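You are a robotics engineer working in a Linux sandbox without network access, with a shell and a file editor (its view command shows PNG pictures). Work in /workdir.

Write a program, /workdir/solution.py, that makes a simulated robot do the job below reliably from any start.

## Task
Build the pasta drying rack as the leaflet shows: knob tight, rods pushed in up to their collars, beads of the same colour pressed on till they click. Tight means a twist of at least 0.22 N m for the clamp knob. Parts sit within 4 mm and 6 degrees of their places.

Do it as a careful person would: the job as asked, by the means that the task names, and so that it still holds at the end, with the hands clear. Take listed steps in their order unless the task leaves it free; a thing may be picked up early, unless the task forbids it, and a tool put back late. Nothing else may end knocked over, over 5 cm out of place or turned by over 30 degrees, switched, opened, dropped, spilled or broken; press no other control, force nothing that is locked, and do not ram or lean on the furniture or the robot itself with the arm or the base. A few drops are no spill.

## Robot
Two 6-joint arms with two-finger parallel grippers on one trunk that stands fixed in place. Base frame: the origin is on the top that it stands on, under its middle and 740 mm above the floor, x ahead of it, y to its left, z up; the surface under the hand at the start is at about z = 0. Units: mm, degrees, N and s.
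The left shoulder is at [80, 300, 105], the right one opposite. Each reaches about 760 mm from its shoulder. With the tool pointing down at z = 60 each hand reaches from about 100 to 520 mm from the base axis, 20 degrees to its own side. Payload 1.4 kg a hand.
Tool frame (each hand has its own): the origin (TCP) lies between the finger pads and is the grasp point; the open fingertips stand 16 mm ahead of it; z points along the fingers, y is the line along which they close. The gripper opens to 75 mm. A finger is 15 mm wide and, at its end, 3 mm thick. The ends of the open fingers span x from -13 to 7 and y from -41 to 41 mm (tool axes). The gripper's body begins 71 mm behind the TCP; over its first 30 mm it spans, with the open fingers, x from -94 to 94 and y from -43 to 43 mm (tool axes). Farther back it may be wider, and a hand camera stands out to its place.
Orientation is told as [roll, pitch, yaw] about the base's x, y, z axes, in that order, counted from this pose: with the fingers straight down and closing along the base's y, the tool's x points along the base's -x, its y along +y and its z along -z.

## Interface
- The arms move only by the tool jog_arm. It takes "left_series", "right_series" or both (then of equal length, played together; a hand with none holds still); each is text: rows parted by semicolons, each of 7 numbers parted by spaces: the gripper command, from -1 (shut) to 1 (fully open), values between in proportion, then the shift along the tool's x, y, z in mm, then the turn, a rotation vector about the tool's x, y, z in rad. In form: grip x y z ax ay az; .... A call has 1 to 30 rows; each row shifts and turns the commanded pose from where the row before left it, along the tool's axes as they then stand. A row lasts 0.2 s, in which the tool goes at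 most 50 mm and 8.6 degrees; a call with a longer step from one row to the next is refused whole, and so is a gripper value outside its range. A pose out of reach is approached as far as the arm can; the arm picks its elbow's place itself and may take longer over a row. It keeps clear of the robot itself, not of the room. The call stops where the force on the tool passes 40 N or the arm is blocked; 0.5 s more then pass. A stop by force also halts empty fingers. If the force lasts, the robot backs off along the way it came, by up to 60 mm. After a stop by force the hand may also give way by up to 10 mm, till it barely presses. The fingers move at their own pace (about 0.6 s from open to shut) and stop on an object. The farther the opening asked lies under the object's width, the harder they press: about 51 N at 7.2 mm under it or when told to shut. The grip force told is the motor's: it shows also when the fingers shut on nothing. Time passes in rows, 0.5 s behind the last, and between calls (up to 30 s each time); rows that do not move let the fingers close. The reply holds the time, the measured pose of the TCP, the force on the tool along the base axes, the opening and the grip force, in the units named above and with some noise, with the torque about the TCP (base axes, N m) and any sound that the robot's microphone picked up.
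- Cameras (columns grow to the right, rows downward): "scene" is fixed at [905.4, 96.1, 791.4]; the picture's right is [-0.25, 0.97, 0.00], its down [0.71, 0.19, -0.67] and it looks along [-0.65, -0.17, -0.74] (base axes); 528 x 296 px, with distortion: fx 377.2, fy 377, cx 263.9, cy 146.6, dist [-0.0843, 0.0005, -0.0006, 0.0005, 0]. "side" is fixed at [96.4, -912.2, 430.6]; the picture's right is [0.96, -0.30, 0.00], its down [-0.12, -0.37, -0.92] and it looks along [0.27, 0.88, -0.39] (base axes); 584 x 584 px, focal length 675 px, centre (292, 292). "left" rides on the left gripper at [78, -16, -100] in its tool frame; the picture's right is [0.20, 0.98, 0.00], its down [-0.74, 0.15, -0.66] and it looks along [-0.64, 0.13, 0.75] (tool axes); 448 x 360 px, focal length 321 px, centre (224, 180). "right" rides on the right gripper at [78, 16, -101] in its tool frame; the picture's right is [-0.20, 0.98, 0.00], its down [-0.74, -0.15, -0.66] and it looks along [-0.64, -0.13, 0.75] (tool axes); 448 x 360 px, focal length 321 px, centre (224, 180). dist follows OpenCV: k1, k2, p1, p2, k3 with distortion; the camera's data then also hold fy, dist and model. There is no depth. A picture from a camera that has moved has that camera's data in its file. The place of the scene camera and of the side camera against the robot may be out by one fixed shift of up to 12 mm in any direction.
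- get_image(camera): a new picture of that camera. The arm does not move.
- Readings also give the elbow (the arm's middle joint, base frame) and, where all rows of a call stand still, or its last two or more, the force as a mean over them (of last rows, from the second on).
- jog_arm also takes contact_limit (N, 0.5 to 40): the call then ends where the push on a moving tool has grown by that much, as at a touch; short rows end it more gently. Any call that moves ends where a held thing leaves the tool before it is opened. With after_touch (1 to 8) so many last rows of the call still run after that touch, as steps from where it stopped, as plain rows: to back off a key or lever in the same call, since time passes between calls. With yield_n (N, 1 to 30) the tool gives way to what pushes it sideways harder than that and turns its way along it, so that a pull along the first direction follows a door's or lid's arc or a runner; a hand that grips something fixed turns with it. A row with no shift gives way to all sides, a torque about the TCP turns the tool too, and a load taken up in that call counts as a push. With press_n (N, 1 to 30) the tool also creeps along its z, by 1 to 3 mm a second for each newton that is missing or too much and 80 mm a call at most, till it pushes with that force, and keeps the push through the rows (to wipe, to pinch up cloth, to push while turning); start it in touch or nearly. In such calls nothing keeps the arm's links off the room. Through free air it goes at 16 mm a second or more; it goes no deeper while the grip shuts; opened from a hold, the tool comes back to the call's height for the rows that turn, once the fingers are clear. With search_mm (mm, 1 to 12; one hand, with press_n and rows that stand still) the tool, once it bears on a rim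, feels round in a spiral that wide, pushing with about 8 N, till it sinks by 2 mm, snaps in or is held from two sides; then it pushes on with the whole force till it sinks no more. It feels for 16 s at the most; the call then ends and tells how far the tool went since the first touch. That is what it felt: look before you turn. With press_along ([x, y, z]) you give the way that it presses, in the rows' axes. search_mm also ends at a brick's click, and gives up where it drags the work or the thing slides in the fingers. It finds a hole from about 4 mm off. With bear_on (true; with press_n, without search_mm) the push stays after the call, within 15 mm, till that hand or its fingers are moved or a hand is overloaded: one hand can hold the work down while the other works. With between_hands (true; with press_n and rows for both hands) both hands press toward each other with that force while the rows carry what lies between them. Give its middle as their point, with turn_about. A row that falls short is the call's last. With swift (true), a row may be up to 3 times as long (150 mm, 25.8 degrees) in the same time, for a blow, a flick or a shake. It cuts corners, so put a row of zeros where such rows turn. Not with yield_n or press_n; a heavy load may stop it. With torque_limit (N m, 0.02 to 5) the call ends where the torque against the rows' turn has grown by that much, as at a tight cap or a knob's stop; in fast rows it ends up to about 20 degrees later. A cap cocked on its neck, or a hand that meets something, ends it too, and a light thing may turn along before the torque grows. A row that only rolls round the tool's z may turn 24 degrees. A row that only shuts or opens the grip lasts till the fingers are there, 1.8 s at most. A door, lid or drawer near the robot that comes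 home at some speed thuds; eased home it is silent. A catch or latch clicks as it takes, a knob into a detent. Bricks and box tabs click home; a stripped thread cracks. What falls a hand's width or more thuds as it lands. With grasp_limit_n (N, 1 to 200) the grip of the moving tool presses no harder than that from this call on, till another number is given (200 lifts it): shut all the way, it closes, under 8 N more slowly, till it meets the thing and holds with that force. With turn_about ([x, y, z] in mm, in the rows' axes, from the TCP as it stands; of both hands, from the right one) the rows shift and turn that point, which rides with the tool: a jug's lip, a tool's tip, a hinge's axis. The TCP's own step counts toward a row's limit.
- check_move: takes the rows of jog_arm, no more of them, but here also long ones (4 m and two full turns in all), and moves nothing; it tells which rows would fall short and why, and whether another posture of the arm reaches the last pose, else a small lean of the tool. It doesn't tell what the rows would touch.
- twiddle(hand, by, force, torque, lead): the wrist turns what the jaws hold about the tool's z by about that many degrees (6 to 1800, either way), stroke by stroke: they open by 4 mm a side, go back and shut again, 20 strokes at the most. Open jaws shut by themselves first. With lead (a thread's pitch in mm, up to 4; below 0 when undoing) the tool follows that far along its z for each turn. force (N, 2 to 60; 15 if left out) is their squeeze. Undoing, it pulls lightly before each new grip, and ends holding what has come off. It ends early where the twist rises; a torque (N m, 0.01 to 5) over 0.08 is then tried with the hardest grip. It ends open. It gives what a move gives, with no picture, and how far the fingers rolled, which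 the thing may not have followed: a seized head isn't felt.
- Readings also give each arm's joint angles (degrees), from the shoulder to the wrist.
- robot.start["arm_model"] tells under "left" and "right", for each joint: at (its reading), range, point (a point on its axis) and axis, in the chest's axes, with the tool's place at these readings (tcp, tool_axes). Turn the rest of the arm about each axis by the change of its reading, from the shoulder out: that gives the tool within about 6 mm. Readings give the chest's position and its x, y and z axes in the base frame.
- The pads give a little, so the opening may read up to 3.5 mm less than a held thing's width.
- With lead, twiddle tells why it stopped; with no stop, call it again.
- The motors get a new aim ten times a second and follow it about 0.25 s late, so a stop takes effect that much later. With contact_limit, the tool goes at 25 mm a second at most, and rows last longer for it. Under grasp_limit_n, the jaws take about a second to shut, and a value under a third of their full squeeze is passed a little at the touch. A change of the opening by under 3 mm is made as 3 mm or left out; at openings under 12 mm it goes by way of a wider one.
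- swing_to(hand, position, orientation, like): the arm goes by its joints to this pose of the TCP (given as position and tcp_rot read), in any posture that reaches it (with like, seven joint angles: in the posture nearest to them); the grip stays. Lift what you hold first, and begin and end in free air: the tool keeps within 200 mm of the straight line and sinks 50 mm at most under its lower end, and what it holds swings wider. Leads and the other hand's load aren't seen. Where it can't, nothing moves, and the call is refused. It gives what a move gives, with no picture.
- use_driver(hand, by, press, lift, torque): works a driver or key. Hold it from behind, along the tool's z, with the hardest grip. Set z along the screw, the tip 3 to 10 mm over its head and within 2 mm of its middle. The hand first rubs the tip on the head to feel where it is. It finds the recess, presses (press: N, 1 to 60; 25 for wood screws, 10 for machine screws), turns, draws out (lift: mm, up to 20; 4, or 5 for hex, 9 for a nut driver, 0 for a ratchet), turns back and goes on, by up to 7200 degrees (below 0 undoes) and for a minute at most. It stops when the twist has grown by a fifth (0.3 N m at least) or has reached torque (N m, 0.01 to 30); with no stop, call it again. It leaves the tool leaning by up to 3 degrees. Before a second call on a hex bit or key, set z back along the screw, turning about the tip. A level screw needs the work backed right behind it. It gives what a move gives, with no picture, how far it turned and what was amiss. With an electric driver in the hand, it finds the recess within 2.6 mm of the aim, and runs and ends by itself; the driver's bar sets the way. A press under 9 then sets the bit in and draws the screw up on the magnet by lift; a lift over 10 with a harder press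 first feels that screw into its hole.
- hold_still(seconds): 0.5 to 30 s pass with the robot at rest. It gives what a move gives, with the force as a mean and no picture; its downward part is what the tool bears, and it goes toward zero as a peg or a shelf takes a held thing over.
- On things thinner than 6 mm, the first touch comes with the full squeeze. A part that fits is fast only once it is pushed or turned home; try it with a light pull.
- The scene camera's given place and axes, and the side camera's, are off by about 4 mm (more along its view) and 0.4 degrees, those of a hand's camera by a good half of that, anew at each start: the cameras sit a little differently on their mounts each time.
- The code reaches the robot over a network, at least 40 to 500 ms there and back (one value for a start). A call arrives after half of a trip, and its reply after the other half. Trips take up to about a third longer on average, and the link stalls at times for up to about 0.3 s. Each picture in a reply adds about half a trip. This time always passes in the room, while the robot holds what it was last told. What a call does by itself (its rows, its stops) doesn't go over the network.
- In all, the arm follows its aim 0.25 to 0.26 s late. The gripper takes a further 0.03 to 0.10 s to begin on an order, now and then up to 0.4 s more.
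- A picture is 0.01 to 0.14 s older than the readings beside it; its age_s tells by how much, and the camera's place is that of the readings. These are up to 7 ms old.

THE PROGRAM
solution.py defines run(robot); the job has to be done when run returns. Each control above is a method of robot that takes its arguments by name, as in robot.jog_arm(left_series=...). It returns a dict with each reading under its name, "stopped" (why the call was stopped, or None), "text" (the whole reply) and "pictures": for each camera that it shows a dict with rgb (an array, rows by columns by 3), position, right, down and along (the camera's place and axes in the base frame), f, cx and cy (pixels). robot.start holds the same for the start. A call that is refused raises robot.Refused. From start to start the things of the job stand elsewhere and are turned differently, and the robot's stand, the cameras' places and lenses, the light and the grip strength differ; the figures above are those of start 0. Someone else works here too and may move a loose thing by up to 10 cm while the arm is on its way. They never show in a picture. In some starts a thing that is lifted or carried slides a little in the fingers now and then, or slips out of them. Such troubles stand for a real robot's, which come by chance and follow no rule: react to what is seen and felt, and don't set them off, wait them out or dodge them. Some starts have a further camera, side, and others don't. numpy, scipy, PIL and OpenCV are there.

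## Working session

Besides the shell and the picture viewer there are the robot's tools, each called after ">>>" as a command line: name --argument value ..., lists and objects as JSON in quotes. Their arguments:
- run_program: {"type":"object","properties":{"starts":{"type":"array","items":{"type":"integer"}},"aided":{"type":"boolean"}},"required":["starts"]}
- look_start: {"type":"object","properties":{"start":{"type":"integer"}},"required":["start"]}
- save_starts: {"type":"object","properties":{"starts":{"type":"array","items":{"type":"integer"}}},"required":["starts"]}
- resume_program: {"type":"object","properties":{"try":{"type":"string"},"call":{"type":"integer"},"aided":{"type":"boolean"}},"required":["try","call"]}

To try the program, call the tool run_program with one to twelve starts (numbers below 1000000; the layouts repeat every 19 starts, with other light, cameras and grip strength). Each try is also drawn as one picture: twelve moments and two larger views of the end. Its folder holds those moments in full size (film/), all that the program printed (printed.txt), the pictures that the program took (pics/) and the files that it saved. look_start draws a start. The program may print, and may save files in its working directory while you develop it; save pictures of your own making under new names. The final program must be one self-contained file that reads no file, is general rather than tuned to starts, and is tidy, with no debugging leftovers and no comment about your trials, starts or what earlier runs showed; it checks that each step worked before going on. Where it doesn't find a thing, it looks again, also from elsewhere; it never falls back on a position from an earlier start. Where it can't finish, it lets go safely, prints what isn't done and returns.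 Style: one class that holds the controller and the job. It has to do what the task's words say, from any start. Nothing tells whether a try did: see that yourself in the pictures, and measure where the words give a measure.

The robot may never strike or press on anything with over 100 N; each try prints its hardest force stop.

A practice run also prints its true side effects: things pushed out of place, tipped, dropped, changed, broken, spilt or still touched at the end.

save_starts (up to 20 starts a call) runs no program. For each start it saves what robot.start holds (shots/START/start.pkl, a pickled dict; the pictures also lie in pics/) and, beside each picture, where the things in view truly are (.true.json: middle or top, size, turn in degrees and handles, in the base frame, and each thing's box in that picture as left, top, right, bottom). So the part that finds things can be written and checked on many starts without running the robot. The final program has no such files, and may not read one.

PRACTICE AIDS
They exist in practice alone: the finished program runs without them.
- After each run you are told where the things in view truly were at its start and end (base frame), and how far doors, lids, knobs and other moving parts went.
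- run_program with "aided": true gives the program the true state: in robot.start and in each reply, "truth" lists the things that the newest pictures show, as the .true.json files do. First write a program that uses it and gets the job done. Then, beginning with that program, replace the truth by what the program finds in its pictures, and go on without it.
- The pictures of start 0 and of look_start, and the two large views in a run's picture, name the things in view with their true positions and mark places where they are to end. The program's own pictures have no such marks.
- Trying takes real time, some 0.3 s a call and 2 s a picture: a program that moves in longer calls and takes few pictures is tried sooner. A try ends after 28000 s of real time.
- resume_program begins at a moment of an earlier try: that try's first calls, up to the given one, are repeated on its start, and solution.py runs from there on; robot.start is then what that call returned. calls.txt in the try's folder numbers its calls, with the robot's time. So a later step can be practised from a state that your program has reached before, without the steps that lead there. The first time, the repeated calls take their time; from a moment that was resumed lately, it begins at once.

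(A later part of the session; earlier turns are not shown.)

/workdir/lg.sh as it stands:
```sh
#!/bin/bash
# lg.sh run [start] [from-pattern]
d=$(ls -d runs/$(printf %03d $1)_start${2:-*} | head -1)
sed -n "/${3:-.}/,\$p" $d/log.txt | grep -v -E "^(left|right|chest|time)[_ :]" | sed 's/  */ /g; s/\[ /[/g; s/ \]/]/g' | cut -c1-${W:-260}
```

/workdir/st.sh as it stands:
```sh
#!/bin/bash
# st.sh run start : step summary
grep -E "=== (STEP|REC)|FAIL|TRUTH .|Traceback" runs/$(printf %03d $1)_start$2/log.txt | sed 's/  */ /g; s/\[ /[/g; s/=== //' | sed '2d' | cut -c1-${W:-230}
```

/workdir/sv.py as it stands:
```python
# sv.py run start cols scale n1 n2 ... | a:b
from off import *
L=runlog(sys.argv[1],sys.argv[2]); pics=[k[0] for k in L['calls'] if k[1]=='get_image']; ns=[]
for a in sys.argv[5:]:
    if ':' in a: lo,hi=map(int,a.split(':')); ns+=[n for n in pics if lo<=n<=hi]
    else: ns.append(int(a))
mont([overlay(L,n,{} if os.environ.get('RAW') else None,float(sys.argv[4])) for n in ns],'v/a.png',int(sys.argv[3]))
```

```bash
cd /workdir && W=200 ./lg.sh 35 35 'STEP survey' | grep -v -E "^ (tray|holder) " | sed -n '1,175p' | grep -v -E "fingers" | cut -c1-190
```

```text
=== STEP survey t0 cpu1 23:43:03
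#2 t3 l 8r d[-0.1 0.3 103.2] at[395.9 297.1 227.9] dq[0.1 -0.5 0.2 -0.4 0.2 0.1] F[1.2 1.2 -0.8] M[-0.04, 0.02, -0.01] g75.0 
#3 t5 l 7r d[-161.2 82.2 -21.3] at[234.7 379.3 206.6] dq[-0.3 -0.2 0.3 0.1 -0.2 -0.3] F[1.4 -0.3 -1.5] M[0.04, -0.04, 0.04] g75.0 
#4 t8 r 8r d[0.7 0.8 100.8] at[399.2 -295.8 228.6] dq[0. -0.5 0.3 -0.3 0.1 0.] F[0.9 -0.3 -1.6] M[0.07, -0.01, -0.04] g75.0 
#5 t10 r 7r d[-163.4 -84.2 -22.] at[235.8 -380. 206.6] dq[-0.3 -0.5 0.5 0.2 -0.2 -0.2] F[4. 0.1 3.1] M[-0.02, -0.02, -0.09] g75.0 
#6 t13 l 14r d[-72.4 -237.8 -0.5] at[161.5 141.5 206.] dq[0.1 -0. 0. -0.3 0.2 0.1] F[0.7 1.5 -0.1] M[0.01, 0.0, -0.06] g75.0 
#7 t13 PIC left
#9 t16 l 6r d[64.4 63.2 -0.5] at[225.7 204.6 205.6] dq[-0.5 -0.4 0.2 0. -0.4 -0.2] F[0.2 -0.7 0.4] M[0.02, 0.05, -0.01] g75.0 
#10 t16 PIC left
#11 t19 l 7r d[25.5 95.3 0.3] at[251.3 300.1 206.2] dq[-0. -0.3 0.2 0. -0.1 0.1] F[-0.2 -0.9 -0.5] M[0.04, 0.04, 0.02] g75.0 
#12 t19 PIC left
#13 t23 r 14r d[-73.6 237.7 -0.6] at[161.7 -142.2 205.9] dq[0.5 0.2 -0.1 -0.2 0.6 0.8] F[0.5 -2.4 -3.] M[0.05, 0.03, 0.03] g75.0 
#14 t23 PIC right
#16 t26 r 6r d[64.3 -62.1 0.2] at[225.5 -204.6 206.3] dq[-0.2 -0.4 0.3 -0.1 -0.2 -0.6] F[0.6 0.7 0.2] M[-0.01, -0.06, -0.08] g75.0 
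#17 t26 PIC right
#18 t29 r 7r d[25.8 -94.4 1.2] at[251. -299.2 207.3] dq[-0.2 -0.2 0.5 -0.2 -0.3 -0.3] F[0. 0.5 -0.5] M[0.02, 0.0, -0.04] g75.0 
#19 t29 PIC right
 base True m0.74 n301 d[6.8 -3.8 -2.7] [-0.5 -0.3 -6.7] -> [229.2 -95.1 -0.] y3.4 t0.0
 find base True 3.9s [(0.74, [227, -94, 0], 10, 0), (0.74, [227, -103, 0], 0, 0), (0.74, [224, -94, 0], 10, 0), (0.74, [224, -103, 0], 0, 0)]
 find tray True 1.6s [(0.7, [286, 142, 0], -5, 0), (0.67, [286, 142, 0], 3, 0), (0.53, [277, 133, 0], -13, 0), (0.33, [304, 124, 0], 11, 0)]
 find holder True 3.0s [(0.64, [295, -343, 0], 0, 0), (0.64, [295, -343, 0], -5, 0), (0.48, [304, -352, 0], -10, 0), (0.46, [295, -352, 0], 5, 0)]
 base True m0.85 n228 d[-6.9 17. -2.9] [0.7 2.3 1.7] -> [228.3 -86. 0.] y3.7 t0.0
 base True m0.84 n81 d[-4.9 2.6 -4.1] [0.5 0.3 -0.2] -> [226. -85.1 0.] y4.2 t0.0
 base True m0.98 n146 d[-15.2 -49. -12.8] [-5. 6.5 -0.] -> [224. -84.9 0.1] y4.3 t0.0
 base True m0.90 n102 d[-5.6 -0.3 -0.3] [0.1 0.3 0.2] -> [222.4 -85. 0.1] y4.1 t0.0
 leaflet True m0.86 n59 d[-5.5 -2.5 -0.4] [-0.1 0.1 0.6] -> [424.6 -92.5 -0.] y0.6 t0.0
 leaflet True m0.81 n59 d[-2.6 5.8 0.5] [0.1 0. -0.3] -> [422.6 -89. 0.] y0.7 t0.0
 leaflet True m0.99 n43 d[2. 2.1 -0.] [-0.3 0. -0.5] -> [423.2 -88.2 0.] y0.5 t0.0
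 leaflet True m0.70 n44 d[0.9 -1.1 -0.3] [-0.1 0.1 -0.2] -> [423.5 -88.3 0.] y0.4 t0.0
 leaflet True m0.77 n38 d[-1.2 -2.2 -0.] [0. 0.1 -0.] -> [423.3 -88.7 0.] y0.5 t0.0
 find leaflet True 5.5s [(0.79, [430, -90, 0], 0, 0), (0.79, [430, -90, 0], 0, 0), (0.78, [420, -80, 0], 0, 0), (0.64, [420, -90, 0], 5, 0)]
 find post False 2.0s [(0.43, [372, 234, 4], 60, 0), (0.3, [312, 234, 4], 0, 0), (0.24, [306, 234, 4], -30, 0), (0.23, [372, 234, 4], -90, 0)]
#20 t42 r 18r d[93.8 -205.3 -80.6] at[243.6 -319.3 130.9] dq[-0. 0.1 0.3 -0.5 -0. -0.2] F[-3. 1.3 -1.9] M[-0.03, 0.02, 0.0] g75.0 
#21 t42 PIC right
#22 t46 r 12r d[-34.4 -93.1 1.] at[209.2 -412.9 131.8] dq[-0.2 -0.4 0.6 0.1 -0.2 -0.7] F[1. -0.4 0.] M[-0.03, 0.0, -0.03] g75.0 
#23 t46 PIC right
#24 t52 r 23r d[0.7 148.5 1.7] at[209.3 -264.9 133.4] dq[0.2 0.3 0.4 -0.1 0.2 0.1] F[0.2 -1.1 0.2] M[0.0, 0.0, 0.01] g75.0 
#25 t52 PIC right
#26 t55 l 8r d[-50.7 -127.8 -74.6] at[202.7 174.8 131.4] dq[0.2 0.3 0.2 -0.2 -0.1 0.2] F[-0.1 0.7 -0.1] M[0.04, 0.04, 0.0] g75.0 
#27 t55 PIC left
#28 t57 l 6r d[8.5 -8.6 -25.2] at[211.3 166.2 106.6] dq[0. -0.2 0.2 -0.2 -0.1 -0.1] F[3. -2.5 1.8] M[0.04, 0.0, 0.05] g75.0 
#29 t57 PIC left
#30 t61 l 12r d[5.7 -70. 23.3] at[217.2 96. 130.5] dq[0.2 0.1 -0.3 0.1 0.3 0.4] F[-1. 1.9 -2.7] M[0.02, -0.03, -0.04] g75.0 
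#31 t61 PIC left
 red rod True m0.91 n256 d[1.3 -4. 3.8] [-0. -0.2 0.3] -> [264.9 -343.2 29.1] y-1.9 t0.0
 red rod True m0.78 n291 d[-2.1 1.4 -0.] [-0.3 0.1 -0.7] -> [263.8 -341.3 29.1] y-2.2 t0.0
 red rod True m0.86 n225 d[1.1 0.5 -0.3] [-0.3 -0. 0.4] -> [264.5 -341.1 29.1] y-2.1 t0.1
 find red rod True 4.6s [(0.72, [268, -339, 29], 1, 0), (0.72, [268, -339, 29], -2, 0), (0.72, [264, -339, 29], -2, 0), (0.72, [264, -343, 29], -2, 0)]
 yellow rod True m0.87 n288 d[-0.8 -5.6 1.9] [-0.4 -0.4 -3.1] -> [315.2 -343.7 29.1] y-2.2 t0.0
 yellow rod True m0.84 n298 d[-0.4 0.5 -0.3] [-0.6 0.1 -0.1] -> [314.9 -343. 29.1] y-2.1 t0.1
 yellow rod True m0.89 n199 d[-1.3 0.7 -0.1] [0.1 0.1 -0.2] -> [314.3 -342.9 29.1] y-2.1 t0.1
 find yellow rod True 4.7s [(0.76, [316, -339, 29], 1, 0), (0.76, [316, -339, 29], -2, 0), (0.76, [316, -339, 29], -2, 0), (0.76, [316, -343, 29], 1, 0)]
 green rod True m0.83 n277 d[-3.1 1.5 0.] [-0.4 0. -0.] -> [364.5 -344.6 29.] y-2.0 t0.0
 green rod True m0.84 n245 d[0.4 -1.6 1.4] [-0.2 -0.3 -0.3] -> [365. -345.3 29.1] y-2.1 t0.0
 green rod True m0.86 n187 d[-1.4 -0.4 -0.3] [0.3 0.1 -0.2] -> [364.5 -345.8 29.] y-2.3 t0.1
 find green rod True 4.4s [(0.81, [368, -347, 29], -2, 0), (0.81, [364, -347, 29], -2, 0), (0.8, [368, -347, 29], -5, 0), (0.8, [368, -347, 29], -5, 0)]
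 blue rod True m0.91 n242 d[1.8 0.2 0.1] [-0.4 0. -0.3] -> [213.8 -338.2 29.1] y-2.4 t0.0
 blue rod True m0.89 n240 d[1.5 -1.7 0.4] [-0.1 -0.2 0.1] -> [214.3 -338.7 29.] y-2.3 t0.0
 blue rod True m0.85 n249 d[0.3 -0.2 -0.3] [-0.4 -0. 0.1] -> [214.4 -338.7 29.] y-2.2 t0.1
 find blue rod True 5.1s [(0.85, [216, -339, 29], -2, 0), (0.85, [216, -339, 29], -2, 0), (0.85, [216, -339, 29], -2, 0), (0.85, [216, -343, 29], -2, 0)]
 find post False 4.4s [(0.43, [377, 238, 4], -90, 0), (0.41, [383, 226, 4], 0, 0), (0.4, [377, 238, 4], 60, 0), (0.38, [377, 238, 4], -30, 0)]
 beam True m0.89 n292 d[-0.5 -2.7 1.7] [-0.1 0.3 5.2] -> [207.6 77.7 29.1] y23.3 t0.0
 beam True m0.86 n300 d[0.7 -0.6 0.7] [-0.1 0.7 0.4] -> [208.2 77.3 29.1] y23.9 t0.1
 beam True m0.95 n152 d[1.4 -1.5 1.1] [-0.3 -0.3 -0.4] -> [209. 76.2 29.1] y23.6 t0.1
 find beam True 25.6s [(0.84, [213, 74, 29], 24, 0), (0.84, [207, 80, 29], 18, 0), (0.84, [207, 80, 29], 18, 0), (0.84, [207, 74, 29], 30, 0)]
 red bead True m0.79 n99 d[0.2 -0.1 1.5] [0.3 0.1 -6.2] -> [191.3 164.8 26.] y-6.2 t0.0
 red bead True m0.79 n56 d[-0.3 0.4 0.2] [0.1 0. 0.3] -> [191.2 164.9 26.] y-6.1 t0.0
 red bead True m0.91 n39 d[-0.4 -0.4 -0.1] [0. 0. 0.3] -> [191.3 164.3 26.] y-6.0 t0.0
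 find red bead True 4.3s [(0.78, [191, 164, 26], 0, 0), (0.78, [191, 164, 26], 0, 0), (0.78, [191, 164, 26], 0, 0), (0.76, [191, 164, 26], 180, 0)]
 yellow bead True m0.75 n78 d[1.8 0.7 0.4] [0.1 0. -6.7] -> [245.1 158.8 26.] y173.4 t0.0
 yellow bead True m0.77 n59 d[-1.2 0. 0.7] [-0. 0.1 0.9] -> [245.6 159.2 26.] y173.8 t0.0
 yellow bead True m0.80 n56 d[0.1 -1. 0.3] [-0. 0. 0.1] -> [245.6 159.7 26.] y173.8 t0.0
 find yellow bead True 3.4s [(0.66, [247, 160, 26], 180, 0), (0.66, [247, 160, 26], 180, 0), (0.64, [247, 160, 26], 0, 0), (0.64, [247, 160, 26], 0, 0)]
 green bead True m0.79 n105 d[-1.7 -1.4 0.4] [0.2 0. -1.6] -> [196.7 239.1 26.] y-1.6 t0.0
 green bead True m0.73 n58 d[0.5 0.9 0.1] [0.1 -0. -1.3] -> [197.3 239.8 26.] y-2.1 t0.0
 find green bead True 2.7s [(0.82, [198, 240, 26], 180, 0), (0.82, [198, 240, 26], 180, 0), (0.79, [198, 240, 26], 150, 0), (0.79, [198, 240, 26], 150, 0)]
 blue bead True m0.84 n103 d[0.8 1.9 0.7] [0.2 -0. -1.9] -> [251.6 234.5 26.] y-1.9 t0.0
 blue bead True m0.83 n73 d[0.3 0.4 0.7] [0.1 -0. -0.7] -> [252.1 234.8 26.] y-2.4 t0.0
 blue bead True m0.80 n48 d[-0.6 0.1 -0.1] [0.1 0.1 -0.8] -> [252. 234.7 26.] y-2.8 t0.0
 find blue bead True 2.3s [(0.86, [250, 236, 26], 180, 0), (0.86, [250, 232, 26], 180, 0), (0.85, [250, 232, 26], 150, 0), (0.83, [254, 236, 26], 0, 0)]
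 disc True m0.77 n104 d[-3.4 -2.3 1.] [-0. -0.4 0.] -> [303.5 229.6 16.] y0.0 t0.0
 disc True m0.85 n87 d[1.5 -0.1 0.6] [0.3 -0.1 0.] -> [305. 229.3 16.] y0.0 t0.0
 disc True m0.93 n32 d[1. -1.6 -0.4] [-0. -0.1 -0.] -> [305.6 228.8 16.] y0.0 t0.0
 find disc True 1.1s [(0.85, [306, 232, 16], 0, 0), (0.85, [302, 228, 16], 0, 0), (0.24, [282, 8, 16], 0, 0), (0.22, [150, 64, 16], 0, 0)]
 knob True m0.70 n88 d[-2.5 -0.9 0.2] [-0.1 -0. 0.] -> [352. 122.9 16.] y0.0 t0.0
 knob True m0.60 n83 d[0.4 0.1 0.2] [-0. -0. 0.] -> [352.4 122.9 16.] y-0.0 t0.0
 knob True m0.71 n45 d[-0.5 1. -0.9] [0.1 0.1 0.] -> [352.2 123.1 15.9] y-0.0 t0.0
 find knob True 1.9s [(0.66, [354, 124, 16], 0, 0), (0.66, [354, 124, 16], 0, 0), (0.66, [354, 124, 16], 0, 0), (0.23, [262, 16, 16], 0, 0)]
=== END survey True
 TRUTH base [222 -88 15] y-86 t0 e[-1 2 2] | beam [210 74 29] y-67 t0 e[-1 2 0] | disc [308 229 22] y-95 t0 e[-3 0 0] | red rod [263 -342 29] y-2 t90 e[1 1 0] | yellow rod [313 -344 29] y-2 
=== CHECKPOINT fit_post 31
=== STEP fit_post t61 cpu33 23:45:22
#32 t87 r 9r d[35.2 -72.9 78.6] at[244.6 -338.5 209.7] dq[-0.2 -0.1 0.1 -0.3 -0.2 -0.1] F[0.9 1.5 1.7] M[-0.07, 0.06, -0.06] g75.0 
#33 t90 l 10r d[-11.4 86.4 20.1] at[205.1 179.7 149.4] dq[-0.4 -0.3 0.4 0.2 -0.5 -0.7] F[0.6 -1.2 0.] M[0.0, -0.04, 0.03] g75.0 
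#34 t90 PIC left
 find post False 32.6s [(0.26, [311, 244, 29], -24, 90), (0.23, [305, 244, 33], -114, 90), (0.2, [299, 244, 33], -102, 90), (0.2, [293, 226, 29], 102, 90)]
#35 t110 l 2r d[19.9 1.2 -0.9] at[225. 180.6 148.8] dq[-0.1 0.2 -0.1 -0.3 -0.1 -0.1] F[-2.1 0. -0.7] M[0.03, 0.02, 0.06] g75.0 
#36 t110 PIC left
 find post False 31.2s [(0.21, [306, 240, 29], -24, 90), (0.2, [312, 240, 29], -36, 90), (0.2, [306, 240, 33], -126, 90), (0.17, [312, 240, 29], -30, 90)]
#37 t132 l 8r d[-149. -61.7 0.] at[76.8 118.8 148.8] dq[0.1 -0.2 0.2 0.5 0.2 0.2] F[-0.3 0.5 -0.4] M[0.0, 0.04, -0.01] g75.0 
#38 t132 PIC left
 find post False 31.7s [(0.29, [476, 259, 29], -78, 90), (0.27, [476, 253, 33], -168, 90), (0.26, [288, 228, 29], 96, 90), (0.25, [276, 234, 33], 0, 90)]
#39 t155 l 11r d[163.5 -65.8 -0.4] at[239.1 53.6 148.6] dq[-0.1 0.2 -0.3 -0.2 -0.1 -0.] F[-2.4 1.6 -1.1] M[0.01, -0.04, 0.04] g75.0 
#40 t155 PIC left
 find post False 21.2s [(0.34, [222, -78, 43], 6, 90), (0.23, [108, 0, 17], 0, 90), (0.18, [114, 0, 13], 90, 90), (0.16, [282, 6, 47], -66, 90)]
#41 t177 l 13r d[-3.2 197.6 0.5] at[236.7 251.5 149.4] dq[-0.4 -0.4 0.5 -0. 0.2 -0.1] F[2.3 -0.9 0.6] M[0.02, 0.02, -0.01] g75.0 
#42 t177 PIC left
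 find post False 15.7s [(0.16, [300, 240, 33], -96, 90), (0.15, [288, 234, 33], -12, 90), (0.14, [464, 197, 33], 168, 90), (0.13, [294, 234, 29], 72, 90)]
#43 t193 l 9r d[135. -82.1 0.2] at[371.7 169.3 150.1] dq[0.2 0.3 -0. -0.3 -0.4 -0.2] F[2.5 -1.2 1.1] M[0.06, 0.04, 0.03] g75.0 
#44 t193 PIC left
 find post False 20.8s [(0.26, [277, 229, 33], -6, 90), (0.21, [456, 210, 33], 174, 90), (0.19, [366, 228, 13], 84, 90), (0.19, [355, 215, 13], 96, 90)]
#45 t213 l 10r d[-268.3 -79.2 31.5] at[104. 90.5 182.3] dq[0.2 -0.5 0.6 0.1 -0. -0.1] F[-0.7 1.2 -1.8] M[-0.07, -0.01, 0.02] g75.0 
#46 t213 PIC left
 find post False 17.7s [(0.29, [102, 54, 33], 18, 90), (0.26, [114, -6, 47], -12, 90), (0.26, [90, 30, 0], -90, 0), (0.21, [216, -78, 43], 24, 90)]
#47 t235 l 13r d[147. 243.1 22.3] at[249.9 334.3 204.6] dq[-0.5 -0.4 0.4 -0.1 -0.4 -0.7] F[0.9 -0.6 0.5] M[0.05, 0.0, 0.03] g75.0 
#48 t239 r 17r d[-98.2 486.6 -72.8] at[147.1 146.3 137.9] dq[0.3 0.3 -0.1 -0.2 -0.3 -0.3] F[-1.7 -7. -3.6] M[0.04, -0.04, -0.07] g75.0 
#49 t239 PIC right
 find post False 12.7s [(0.24, [156, 210, 29], 96, 90), (0.23, [156, 240, 29], 84, 90), (0.22, [156, 192, 29], 102, 90), (0.2, [335, 221, 29], -96, 90)]
#50 t257 r 17r d[100.8 -483.4 75.8] at[248.2 -337.1 210.] dq[-0.4 -0.4 0.3 0.2 0.1 -0.5] F[1.3 0.6 1.1] M[-0.08, -0.01, 0.01] g75.0 
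#51 t260 l 9r d[95. -234.9 -31.7] at[344.1 100.3 172.7] dq[1.9 1.1 0.9 -4.3 -6.5 1.3] F[3. 6.3 3.5] M[0.16, 0.0, 0.08] g75.0 
#52 t260 PIC left
 find post False 19.1s [(0.29, [450, 144, 13], 78, 90), (0.27, [438, 144, 13], 78, 90), (0.26, [315, 199, 33], -24, 90), (0.25, [608, 101, 17], 168, 90)]
#53 t281 l 8r d[29.5 185.9 -23.9] at[373. 285.4 149.] dq[-0.2 -0.3 0.4 -0.2 -0.3 -0.1] F[0. -0.2 -0.4] M[0.06, -0.03, -0.01] g75.0 
#54 t281 PIC left
 find post False 17.1s [(0.1, [540, 150, 13], -96, 90), (0.09, [486, 420, 13], 42, 90), (0.09, [384, 216, 4], 60, 0), (0.08, [396, 162, 13], 84, 90)]
#55 t299 l 6r d[-121.7 50.5 55.] at[251.4 335.9 204.1] dq[-0.3 -0.3 0.2 0.5 -0.2 -0.2] F[1. -0.3 1.1] M[0.02, 0.0, 0.01] g75.0 
#56 t301 r 8r d[-17.4 155.3 -59.7] at[229.6 -182.7 150.] dq[0.1 0.2 0.2 -0.3 -0.4 0.2] F[0.4 -1.1 0.4] M[-0.04, 0.03, 0.01] g75.0 
#57 t301 PIC right
 find post False 22.0s [(0.23, [330, -150, 21], 12, 90), (0.23, [324, -156, 25], -96, 90), (0.23, [305, -335, 25], 84, 90), (0.15, [384, -84, 17], 54, 90)]
#58 t325 r 8r d[16.5 -153.5 58.3] at[245.8 -336.4 208.4] dq[-0.5 -0.2 -0.2 0. -0.1 -0.9] F[-0.6 1.7 -2.2] M[0.0, -0.08, -0.05] g75.0 
#59 t327 l 6r d[-9.9 59.7 -53.3] at[240.6 395.8 150.7] dq[-0.5 0.3 0.3 -0.4 -0.2 0.1] F[0.7 2. 1.5] M[-0.05, 0.05, -0.06] g75.0 
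#60 t327 PIC left
 find post False 6.4s [(0.2, [336, 588, 13], 96, 90), (0.14, [330, 588, 17], -12, 90), (0.1, [271, 761, 13], -6, 90), (0.09, [271, 755, 17], -96, 90)]
#61 t335 l 6r d[7.6 -60.2 53.2] at[247.9 336.1 203.7] dq[-0. -0.2 0. -0.2 0.1 -0.1] F[0.9 1.9 1.5] M[-0.04, 0.01, -0.07] g75.0 
#62 t340 l 16r d[-114.2 -354.9 -40.5] at[133.7 -18.7 163.3] dq[0.2 0.3 0. -0.3 -0.1 -0.2] F[0.3 1. -0.8] M[0.03, 0.0, 0.04] g75.0 
#63 t340 PIC left
 find post False 18.4s [(0.32, [216, -264, 25], -66, 90), (0.16, [209, -52, 47], -78, 90), (0.15, [246, -228, 47], 102, 90), (0.15, [246, -228, 43], -168, 90)]
#64 t362 l 13r d[272.8 194.6 -0.9] at[406.5 175.6 162.7] dq[-0.2 -0.1 0.1 -0.4 0.1 0.1] F[-0.4 0.2 -2.] M[-0.01, -0.05, -0.04] g75.0 
#65 t362 PIC left
 find post False 6.2s [(0.06, [498, 126, 17], -90, 90), (0.0, [738, 0, 0], 150, 0), (0.0, [738, 0, 0], 60, 0), (0.0, [714, 6, 0], 60, 0)]
#66 t371 l 8r d[-157.2 158.7 41.7] at[249.5 334.8 204.7] dq[-0.6 -0. 0.1 0.1 -0.4 -0.3] F[-0.7 0.5 -0.9] M[-0.02, -0.05, -0.03] g75.0 
#67 t376 r 17r d[-95.1 507.5 -64.] at[150.9 169.8 145.8] dq[0.2 0.4 -0.1 -0.6 -0.4 -0.2] F[-1.7 -3.8 -2.4] M[0.01, -0.03, -0.04] g75.0 
#68 t376 PIC right
 find post False 5.7s [(0.26, [66, 594, 17], -96, 90), (0.25, [96, 504, 17], 96, 90), (0.25, [48, 444, 13], 174, 90), (0.23, [270, 516, 0], 60, 0)]
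#69 t386 r 13r d[176.5 -346.2 16.6] at[326.3 -177.2 161.8] dq[-0.2 -0.4 0.6 -0. 0.3 0.1] F[2. 1.1 1.2] M[0.01, 0.0, -0.02] g75.0 
#70 t386 PIC right
 find post False 18.4s [(0.21, [426, -150, 0], 30, 0), (0.13, [450, -198, 0], -90, 0), (0.12, [588, -198, 13], -90, 90), (0.12, [408, -96, 17], 66, 90)]
#71 t407 r 7r d[-79.2 -160.4 48.4] at[247.1 -337.9 210.3] dq[-0.2 -0.4 0.4 -0. 0. -0.4] F[3. 0.9 3.] M[-0.05, 0.05, 0.0] g75.0 
#72 t409 l 6r d[130.6 71.2 -55.1] at[379.7 406.9 149.4] dq[-0.3 0.5 -0.6 -0.1 -0.1 0.3] F[-4.1 -1.5 -3.4] M[-0.04, -0.01, -0.05] g75.0 
#73 t409 PIC left
 find post False 7.5s [(0.18, [564, 588, 13], 138, 90), (0.18, [540, 600, 13], 102, 90), (0.18, [438, 600, 17], 78, 90), (0.17, [469, 770, 13], -12, 90)]
#74 t421 l 11r d[28.5 -372.4 13.9] at[408.3 35.6 163.8] dq[0. 0.3 -0.2 -0.3 0.2 0.2] F[-2.8 1.9 -1.7] M[-0.04, -0.03, -0.02] g75.0 
#75 t421 PIC left
 find post False 6.4s [(0.04, [492, 6, 0], 0, 0), (0.03, [492, 6, 0], -90, 0), (0.0, [696, 72, 0], 30, 0), (0.0, [690, 78, 0], 90, 0)]
#76 t430 l 8r d[62.2 245.8 0.7] at[470.3 281.5 165.6] dq[-0. 0.5 0.1 -0.1 -0.4 -0.2] F[-4.5 -0.7 -1.8] M[0.07, -0.04, 0.05] g75.0 
#77 t430 PIC left
 find post False 6.3s [(0.17, [648, 426, 13], -6, 90), (0.15, [732, 156, 13], -132, 90), (0.13, [618, 258, 13], 48, 90), (0.1, [750, 432, 17], 12, 90)]
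#78 t440 l 8r d[-219.2 55.1 40.7] at[251. 336.8 206.2] dq[-0.2 -0.6 0.9 -0.2 -0.5 -0.3] F[3.4 0.1 3.] M[0.03, 0.02, -0.03] g75.0 
#79 t442 r 8r d[163.1 154.2 -46.2] at[409.5 -184.1 164.1] dq[0.3 0.1 0.1 -0.7 0.1 0.1] F[1.3 -0.6 0.5] M[0.01, 0.06, -0.01] g75.0 
#80 t442 PIC right
 find post False 7.3s [(0.0, [912, -246, 13], -90, 90), (0.0, [888, -246, 17], 180, 90), (0.0, [801, -23, 13], -66, 90), (0.0, [732, -246, 13], 90, 90)]
#81 t453 r 8r d[-161.1 -154.7 47.4] at[248.2 -339. 211.1] dq[-0.1 -0.3 0.5 0.2 -0.1 -0.4] F[1.9 0.8 1.] M[-0.06, -0.05, -0.02] g75.0 
#82 t455 l 8r d[228. 60. -40.8] at[477.6 397. 164.1] dq[-0.1 0.3 0.1 -0.6 -0.1 0.3] F[-7.1 -2.3 -4.6] M[0.03, 0.04, -0.01] g75.0 
#83 t455 PIC left
 find post False 7.5s [(0.38, [744, 588, 0], -60, 0), (0.31, [720, 582, 17], 30, 90), (0.27, [738, 582, 0], 90, 0), (0.27, [738, 582, 0], -90, 0)]
#84 t466 l 8r d[-227.3 -60.1 40.8] at[250.3 337.1 205.5] dq[-0. -0.3 0.5 0. -0.2 -0.3] F[1.9 1.8 1.5] M[-0.01, -0.02, 0.01] g75.0 
#85 t468 r 5r d[-12.1 81.4 -59.3] at[235.8 -257.8 151.6] dq[0.1 -0.1 0.9 -0.7 0.1 0.5] F[0.1 -1.1 1.4] M[0.01, 0.01, 0.03] g75.0 
#86 t468 PIC right
 find post False 21.1s [(0.23, [360, -348, 25], -132, 90), (0.22, [234, -258, 21], -6, 90), (0.22, [228, -270, 8], 0, 0), (0.18, [222, -276, 8], -90, 0)]
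```

View /workdir/runs/035_start35/film.png

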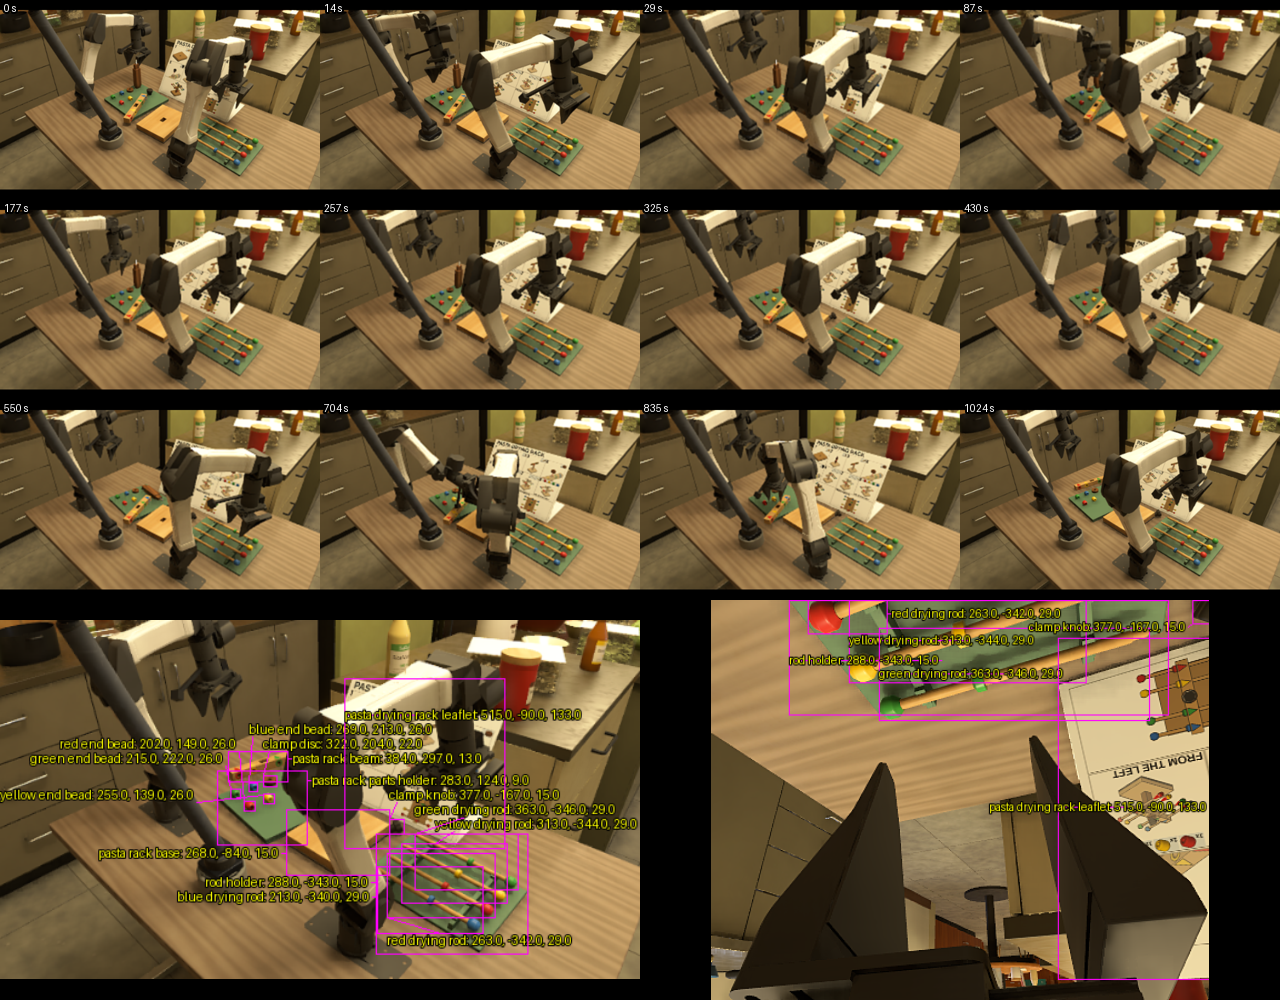

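```bash
cd /workdir && RAW=1 python3 sv.py 35 35 3 1.1 10 12 27 29 31 34; diff src_bak33/c_parts.py src/c_parts.py | head -40
```

```text
8c8
< POST_FOOT, POST_SHOULDER, POST_NECK, POST_TOP = 22.0, 130.3, 155.0, 181.0
---
> POST_FOOT, POST_SHOULDER, POST_NECK, POST_TOP = 22.0, 130.5, 155.3, 181.0
11a12
> ARM_GUARD = 12.0
47,49c48,50
<     add_box(shape, "brown", (-17.3, -12.7, POST_FOOT), (17.3, 12.7, POST_SHOULDER))
<     add_box(shape, "brown", (-12.5, -7.9, POST_SHOULDER), (12.5, 7.9, POST_NECK), bottom=False)
<     add_lathe(shape, "any", Z, [(POST_NECK, 3.6), (POST_TOP - 0.7, 3.6), (POST_TOP, 3)], [2])
---
>     add_box(shape, "brown", (-17.55, -13.05, POST_FOOT), (17.55, 13.05, POST_SHOULDER), 1.7)
>     add_box(shape, "brown", (-12.7, -8.1, POST_SHOULDER), (12.7, 8.1, POST_NECK), 1, bottom=False)
>     add_lathe(shape, "any", Z, [(POST_NECK, 3.5), (POST_TOP - 0.7, 3.5), (POST_TOP, 2.9)], [2])
57c58
<     add_box(shape, "wood", -BEAM_HALF, BEAM_HALF)
---
>     add_box(shape, "wood", -BEAM_HALF, BEAM_HALF, 1)
84,85c85,86
<     add_lathe(shape, "wood", Y, [(107.6, 3.7), (ROD_TIP - 1, 3.7), (ROD_TIP, 2.9)], [2])
<     add_lathe(shape, "wood", Y, [(COLLAR_FACE, 5), (107.6, 5)], [1])
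---
>     add_lathe(shape, "wood", Y, [(107.9, 3.7), (ROD_TIP - 1, 3.7), (ROD_TIP, 2.9)], [2])
>     add_lathe(shape, "wood", Y, [(COLLAR_FACE, 5), (107.9, 5)], [1])
87c88
<     add_lathe(shape, colour, Y, [(-23, 9), (COLLAR_FACE, 9)], [0, 1])
---
>     add_lathe(shape, colour, Y, [(-23, 9.2), (COLLAR_FACE, 9.2)], [0, 1])
95,96c96,97
<     add_lathe(shape, colour, Y, [(-10.8, 7.7), (-6.7, 10.7), (6.3, 10.7), (10.5, 7.4)], [0], [1, 2, 3])
<     add_circle(shape, colour, -10.8 * Y, -Y, 4.5, inside=False)
---
>     add_lathe(shape, colour, Y, [(-10.6, 8.2), (-7.3, 10.65), (6.2, 10.65), (10.5, 7.3)], [0], [1, 2, 3])
>     add_circle(shape, colour, -10.6 * Y, -Y, 4.1, inside=False)
103c104
<     shape = new_shape()
---
>     shape = new_shape(guard=ARM_GUARD)
129,130c130,131
< def tube_shape(a, b, radius):
```

View /workdir/v/a.png

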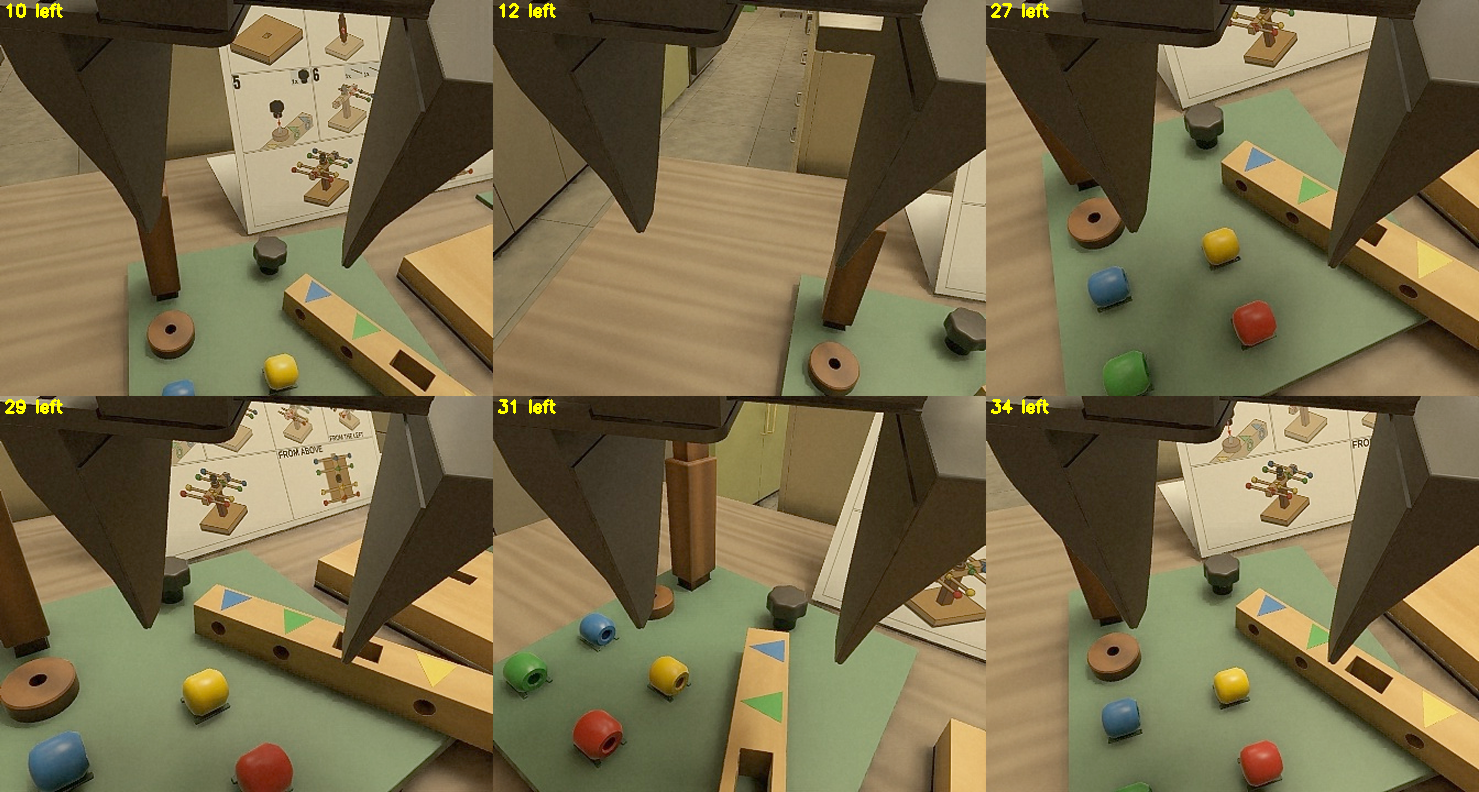

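```bash
cd /workdir && for s in 25 60; do echo "##### $s"; W=210 ./st.sh 35 $s | head -24; done; W=170 ./lg.sh 35 25 'STEP fit_beam' | grep -v -E "^ (tray|holder) " | head -50
```

```text
##### 25
STEP survey t0 cpu1 23:41:58
STEP fit_post t49 cpu29 23:43:44
 TRUTH post [387 -1 99] y-94 t0 e[1 0 -1]
STEP fit_beam t106 cpu33 23:44:47
 TRUTH post [387 -1 99] y-93 t0 e[2 1 -1] | beam [387 -1 151] y-93 t0 e[2 1 0]
STEP fit_disc t144 cpu36 23:45:36
 TRUTH disc [388 -1 170] y111 t0 e[1 1 0]
STEP start_knob t181 cpu40 23:46:20
!!! FAIL the post is not where it was
RECOVER
 TRUTH post [387 0 99] y-93 t0 e[2 0 -1] | beam [387 0 151] y-93 t0 e[2 0 0] | disc [387 -1 170] y111 t0 e[2 1 0] | knob [387 0 198] y-63 t0 e[2 0 0]
 TRUTH beam [387 -1 151] y-93 t0 e[2 1 0] | knob [387 0 198] y-63 t0 e[2 0 11]
STEP tighten_knob t220 cpu43 23:47:07
!!! FAIL the knob is not where it was
RECOVER
 TRUTH knob [387 0 198] y-63 t0 e[3 -1 11]
!!! FAIL the knob is not where it was
RECOVER
 TRUTH knob [387 0 198] y-63 t0 e[3 -1 11]
!!! FAIL the knob is not where it was
RECOVER
 TRUTH knob [387 0 198] y-63 t0 e[2 0 11]
!!! FAIL the knob is not where it was
RECOVER
##### 60
STEP survey t0 cpu1 23:42:51
STEP fit_post t67 cpu33 23:45:17
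 TRUTH post [222 4 99] y-92 t0 e[1 0 -1]
STEP fit_beam t124 cpu38 23:46:14
 TRUTH base [226 1 15] y-87 t0 e[0 -4 2] | post [226 1 99] y-87 t0 e[0 -4 -1] | beam [226 1 151] y-87 t0 e[0 -4 0]
STEP fit_disc t225 cpu49 23:48:26
 TRUTH disc [226 0 170] y-117 t0 e[1 1 0]
STEP start_knob t267 cpu54 23:49:08
!!! FAIL the post is not where it was
RECOVER
 TRUTH post [226 0 99] y-87 t0 e[1 1 -1] | beam [225 0 151] y-87 t0 e[2 1 1] | disc [226 0 170] y-118 t0 e[1 1 0] | knob [225 -1 198] y109 t0 e[2 2 1]
!!! FAIL the post is not where it was
RECOVER
 TRUTH post [224 2 99] y-87 t1 e[2 1 -1] | beam [224 3 151] y-87 t1 e[2 0 1] | disc [224 3 170] y-117 t1 e[2 0 0] | knob [223 3 199] y109 t1 e[2 1 0]
!!! FAIL the post is not where it was
RECOVER
 TRUTH post [224 2 115] y-87 t1 e[3 0 -17] | beam [223 3 167] y-87 t1 e[4 -1 -16] | disc [223 3 186] y-118 t1 e[4 -1 -16] | knob [222 3 214] y109 t1 e[2 2 1]
!!! FAIL there is no way to lay the knob down
RECOVER
 TRUTH base [314 -4 84] y-48 t41 e[-87 6 -67] | post [347 44 145] y-46 t45 e[-120 -42 -47] | beam [368 75 182] y-46 t45 e[-141 -73 -31] | disc [376 86 195] y-71 t45 e[-149 -84 -25] | red rod [227 -248 29] y0 t9
!!! FAIL the post is not where it was
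RECOVER
 TRUTH base [263 -20 20] y-65 t3 e[-5 37 -4] | post [263 -17 103] y-65 t3 e[-5 34 -5] | beam [262 -14 156] y-65 t3 e[-4 31 -5] | disc [262 -13 175] y-108 t3 e[-4 30 -5] | red rod [227 -248 29] y0 t90 e[0 14 0] 
!!! FAIL the knob does not show in the fingers
=== STEP fit_beam t106 cpu33 23:44:47
#59 t110 r 14r d[-91.6 -204.1 114.5] at[247. -327.7 201.4] dq[-0.7 -0.1 -0.3 0.1 -0. -0.] F[1.3 1. -0.1] M[-0.03, -0.06, 0.07] g75.1 
#60 t111 l 1r d[0. -0.3 1.6] at[372. -1. 167.8] dq[0.2 -0.6 0.1 0.1 0.3 0.3] F[3.5 -1.4 1.1] M[0.04, 0.01, -0.04] g56.3 
#61 t114 l 10r d[-21.3 156.1 -95.2] at[350.8 155.1 72.6] dq[0.1 -0.6 0.6 -0.6 0.4 -0.1] F[0.6 -0.8 1.6] M[0.01, 0.02, -0.02] g56.3 
#62 t114 PIC left
 beam True m0.77 n164 d[-1. 0.3 0.7] [-0.1 0.1 -0.] -> [384.4 160.3 29.1] y4.5 t0.1
#63 t116 l 6r d[21.7 4. -20.4] at[372.7 158.9 51.] dq[-0.1 0.1 0.3 -0.1 -0.2 -0.2] F[-0.5 -0.3 1.] M[0.05, 0.03, 0.04] g56.3 
#64 t116 PIC left
 beam True m0.77 n112 d[-0.4 0.1 0.3] [-0.1 -0. 0.1] -> [384.3 160.4 29.1] y4.5 t0.1
#65 t118 l 5r d[10.4 2.2 -15.3] at[383.4 161. 35.2] dq[-0.1 0.1 -0.2 0.1 -0.4 -0.2] F[-1.1 0.5 0.] M[0.03, 0.0, 0.0] g56.3 
#66 t119 l 1r d[1.7 -0.2 0.9] at[385.1 160.8 36.1] dq[0.1 -0.1 -0.1 0.3 -0.2 -0.2] F[-2.3 0.1 -1.2] M[-0.03, -0.03, 0.02] g56.3 
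#67 t120 l 1r d[0. -0.3 0.2] at[385.1 160.5 36.3] dq[0.1 -0.1 -0.1 0.3 -0. 0.1] F[-0.5 0.4 1.] M[0.01, -0.03, 0.04] g29.5 
#68 t122 l 6r d[-3.4 1.7 25.7] at[381.7 162.2 62.] dq[-0.1 -0.8 -0.4 -0.5 -0.1 -0.2] F[-0.6 0.8 -1.7] M[0.02, -0.03, 0.0] g29.5 
#69 t122 PIC left
 beam True m0.73 n54 d[-0.2 -0.1 0.3] [0.1 0. 0.2] -> [380.3 162.3 55.] y4.5 t1.5
#70 t126 l 13r d[6.9 -159.7 157.9] at[388.3 2.6 219.8] dq[0. 0. -0.5 -0.4 0.3 0.1] F[-0.2 1.9 -1.9] M[-0.02, 0.03, -0.01] g29.5 
#71 t130 r 15r d[84.5 200.8 -6.1] at[331.1 -127.6 195.5] dq[0.1 -0.4 0.6 -0.6 -0.6 -0.4] F[3.7 -1. 2.4] M[-0.03, 0.05, -0.02] g75.1 
#72 t130 PIC right
 post True m0.76 n144 d[0.4 0. -0.5] [-0. 0. -0.2] -> [388.5 -0.5 8.] y-2.9 t0.0
 beam True m0.84 n209 d[0.1 -0.1 -0.6] [0.2 -0.3 0.3] -> [387.5 2.7 212.5] y-2.8 t0.9
#73 t130 PIC left
 beam True m0.69 n51 d[0.1 -0. -0.1] [-0.1 0.1 -0.1] -> [387.6 2.9 212.4] y-2.8 t0.9
#74 t132 l 7r d[1.4 -2.4 -29.] at[390. 0.3 190.3] dq[0.3 -0.9 0.4 -1.1 0.3 0.] F[3.4 -5.7 2.2] M[0.04, 0.02, 0.05] g29.5 
#75 t132 PIC right
 post True m0.82 n110 d[-0.1 -0. -0.3] [-0. 0. -0.1] -> [388.5 -0.4 8.] y-2.9 t0.0
 beam True m0.89 n267 d[-1.3 -1.1 -1.] [0. -0. 0.1] -> [388.7 0.3 182.7] y-2.7 t0.8
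#76 t132 PIC left
 beam True m0.69 n51 d[0.1 0.1 -0.] [0. 0.1 0.] -> [387.9 -0. 182.2] y-2.8 t0.8
#77 t134 l 3r d[0.8 0.2 -3.4] at[389.6 0.1 185.7] dq[0.2 -0.5 -0.3 -0.5 0.3 0.2] F[-3.1 3.9 -4.] M[0.02, -0.09, -0.01] g29.5 
#78 t136 l 6r d[0.6 -0.7 -10.6] at[390.2 -0.6 175.1] dq[0.3 -0.9 0.3 -0.9 0.5 0.5] F[0.4 -1.5 -0.1] M[-0.03, 0.01, 0.0] g29.5 
#79 t136 PIC right
 post True m0.83 n51 d[0.2 -0.2 0.] [0. 0.1 -0.1] -> [388.9 -0.5 8.1] y-3.0 t0.0
 beam True m0.85 n317 d[0.4 0.1 -0.1] [-0.1 -0. 0.3] -> [389.6 -0.5 168.1] y-3.0 t0.2
#80 t136 PIC left
 beam True m0.71 n51 d[0.1 0.1 -0.1] [0. 0.1 0.] -> [389.5 -0.3 167.9] y-3.0 t0.2
 ADV beam 8 True aside [0. 0. 0.] from [-0.2 0.5 27.7] to [0.6 0.2 16.9]
#81 t138 l 8r d[-1. -1.1 -16.3] at[389.4 -1.6 158.6] dq[0.2 -0.8 0.2 -0.9 0.2 0.1] F[2.1 -1. 0.2] M[0.05, 0.03, -0.03] g29.5 
 ADV beam 25 True aside [0. 0. 0.] from [0.4 -0. 16.9] to [-0.4 -1.2 0.6]
#82 t140 l 4r d[-0.7 0.6 -0.9] at[388.7 -1. 157.7] dq[0.1 0.9 1.2 2. -1.2 -0.1] F[-1.1 0.3 3.4] M[-0.01, 0.01, -0.02] g29.5 
#83 t140 PIC right
 beam True m0.86 n359 d[1.3 0.2 0.7] [-0.1 -0.1 0.2] -> [388.3 -1. 151.2] y-3.0 t0.1
#84 t140 PIC left
 post True m0.99 n38 d[0.1 -0.2 -0.4] [0.1 0.2 -0.] -> [388.9 -0.3 8.] y-3.0 t0.0
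 beam True m0.72 n51 d[0.1 0.1 -0.] [0. 0.1 0.] -> [388.6 -0.9 150.9] y-3.0 t0.1
#85 t141 l 2r d[0.6 0. 1.2] at[390. -1. 159.1] dq[0.1 -0.5 -0.1 -0.1 -0. 0.] F[-0.2 0.1 -0.5] M[-0.06, -0.03, 0.03] g29.5 
#86 t142 l 1r d[-0. 0.2 -0.1] at[390. -0.8 159.1] dq[0.1 -0.5 -0. -0.1 0.1 0.1] F[-0.3 0.7 -0.8] M[-0.03, -0.01, 0.01] g55.6 
#87 t144 l 7r d[-28.2 1.4 35.8] at[361.8 0.6 194.8] dq[0.5 -0.6 -0. 0.1 0.4 0.5] F[0.3 1.2 -1.1] M[-0.03, 0.0, -0.03] g55.6 
=== END fit_beam True
 TRUTH post [387 -1 99] y-93 t0 e[2 1 -1] | beam [387 -1 151] y-93 t0 e[2 1 0]
=== CHECKPOINT fit_disc 87
```

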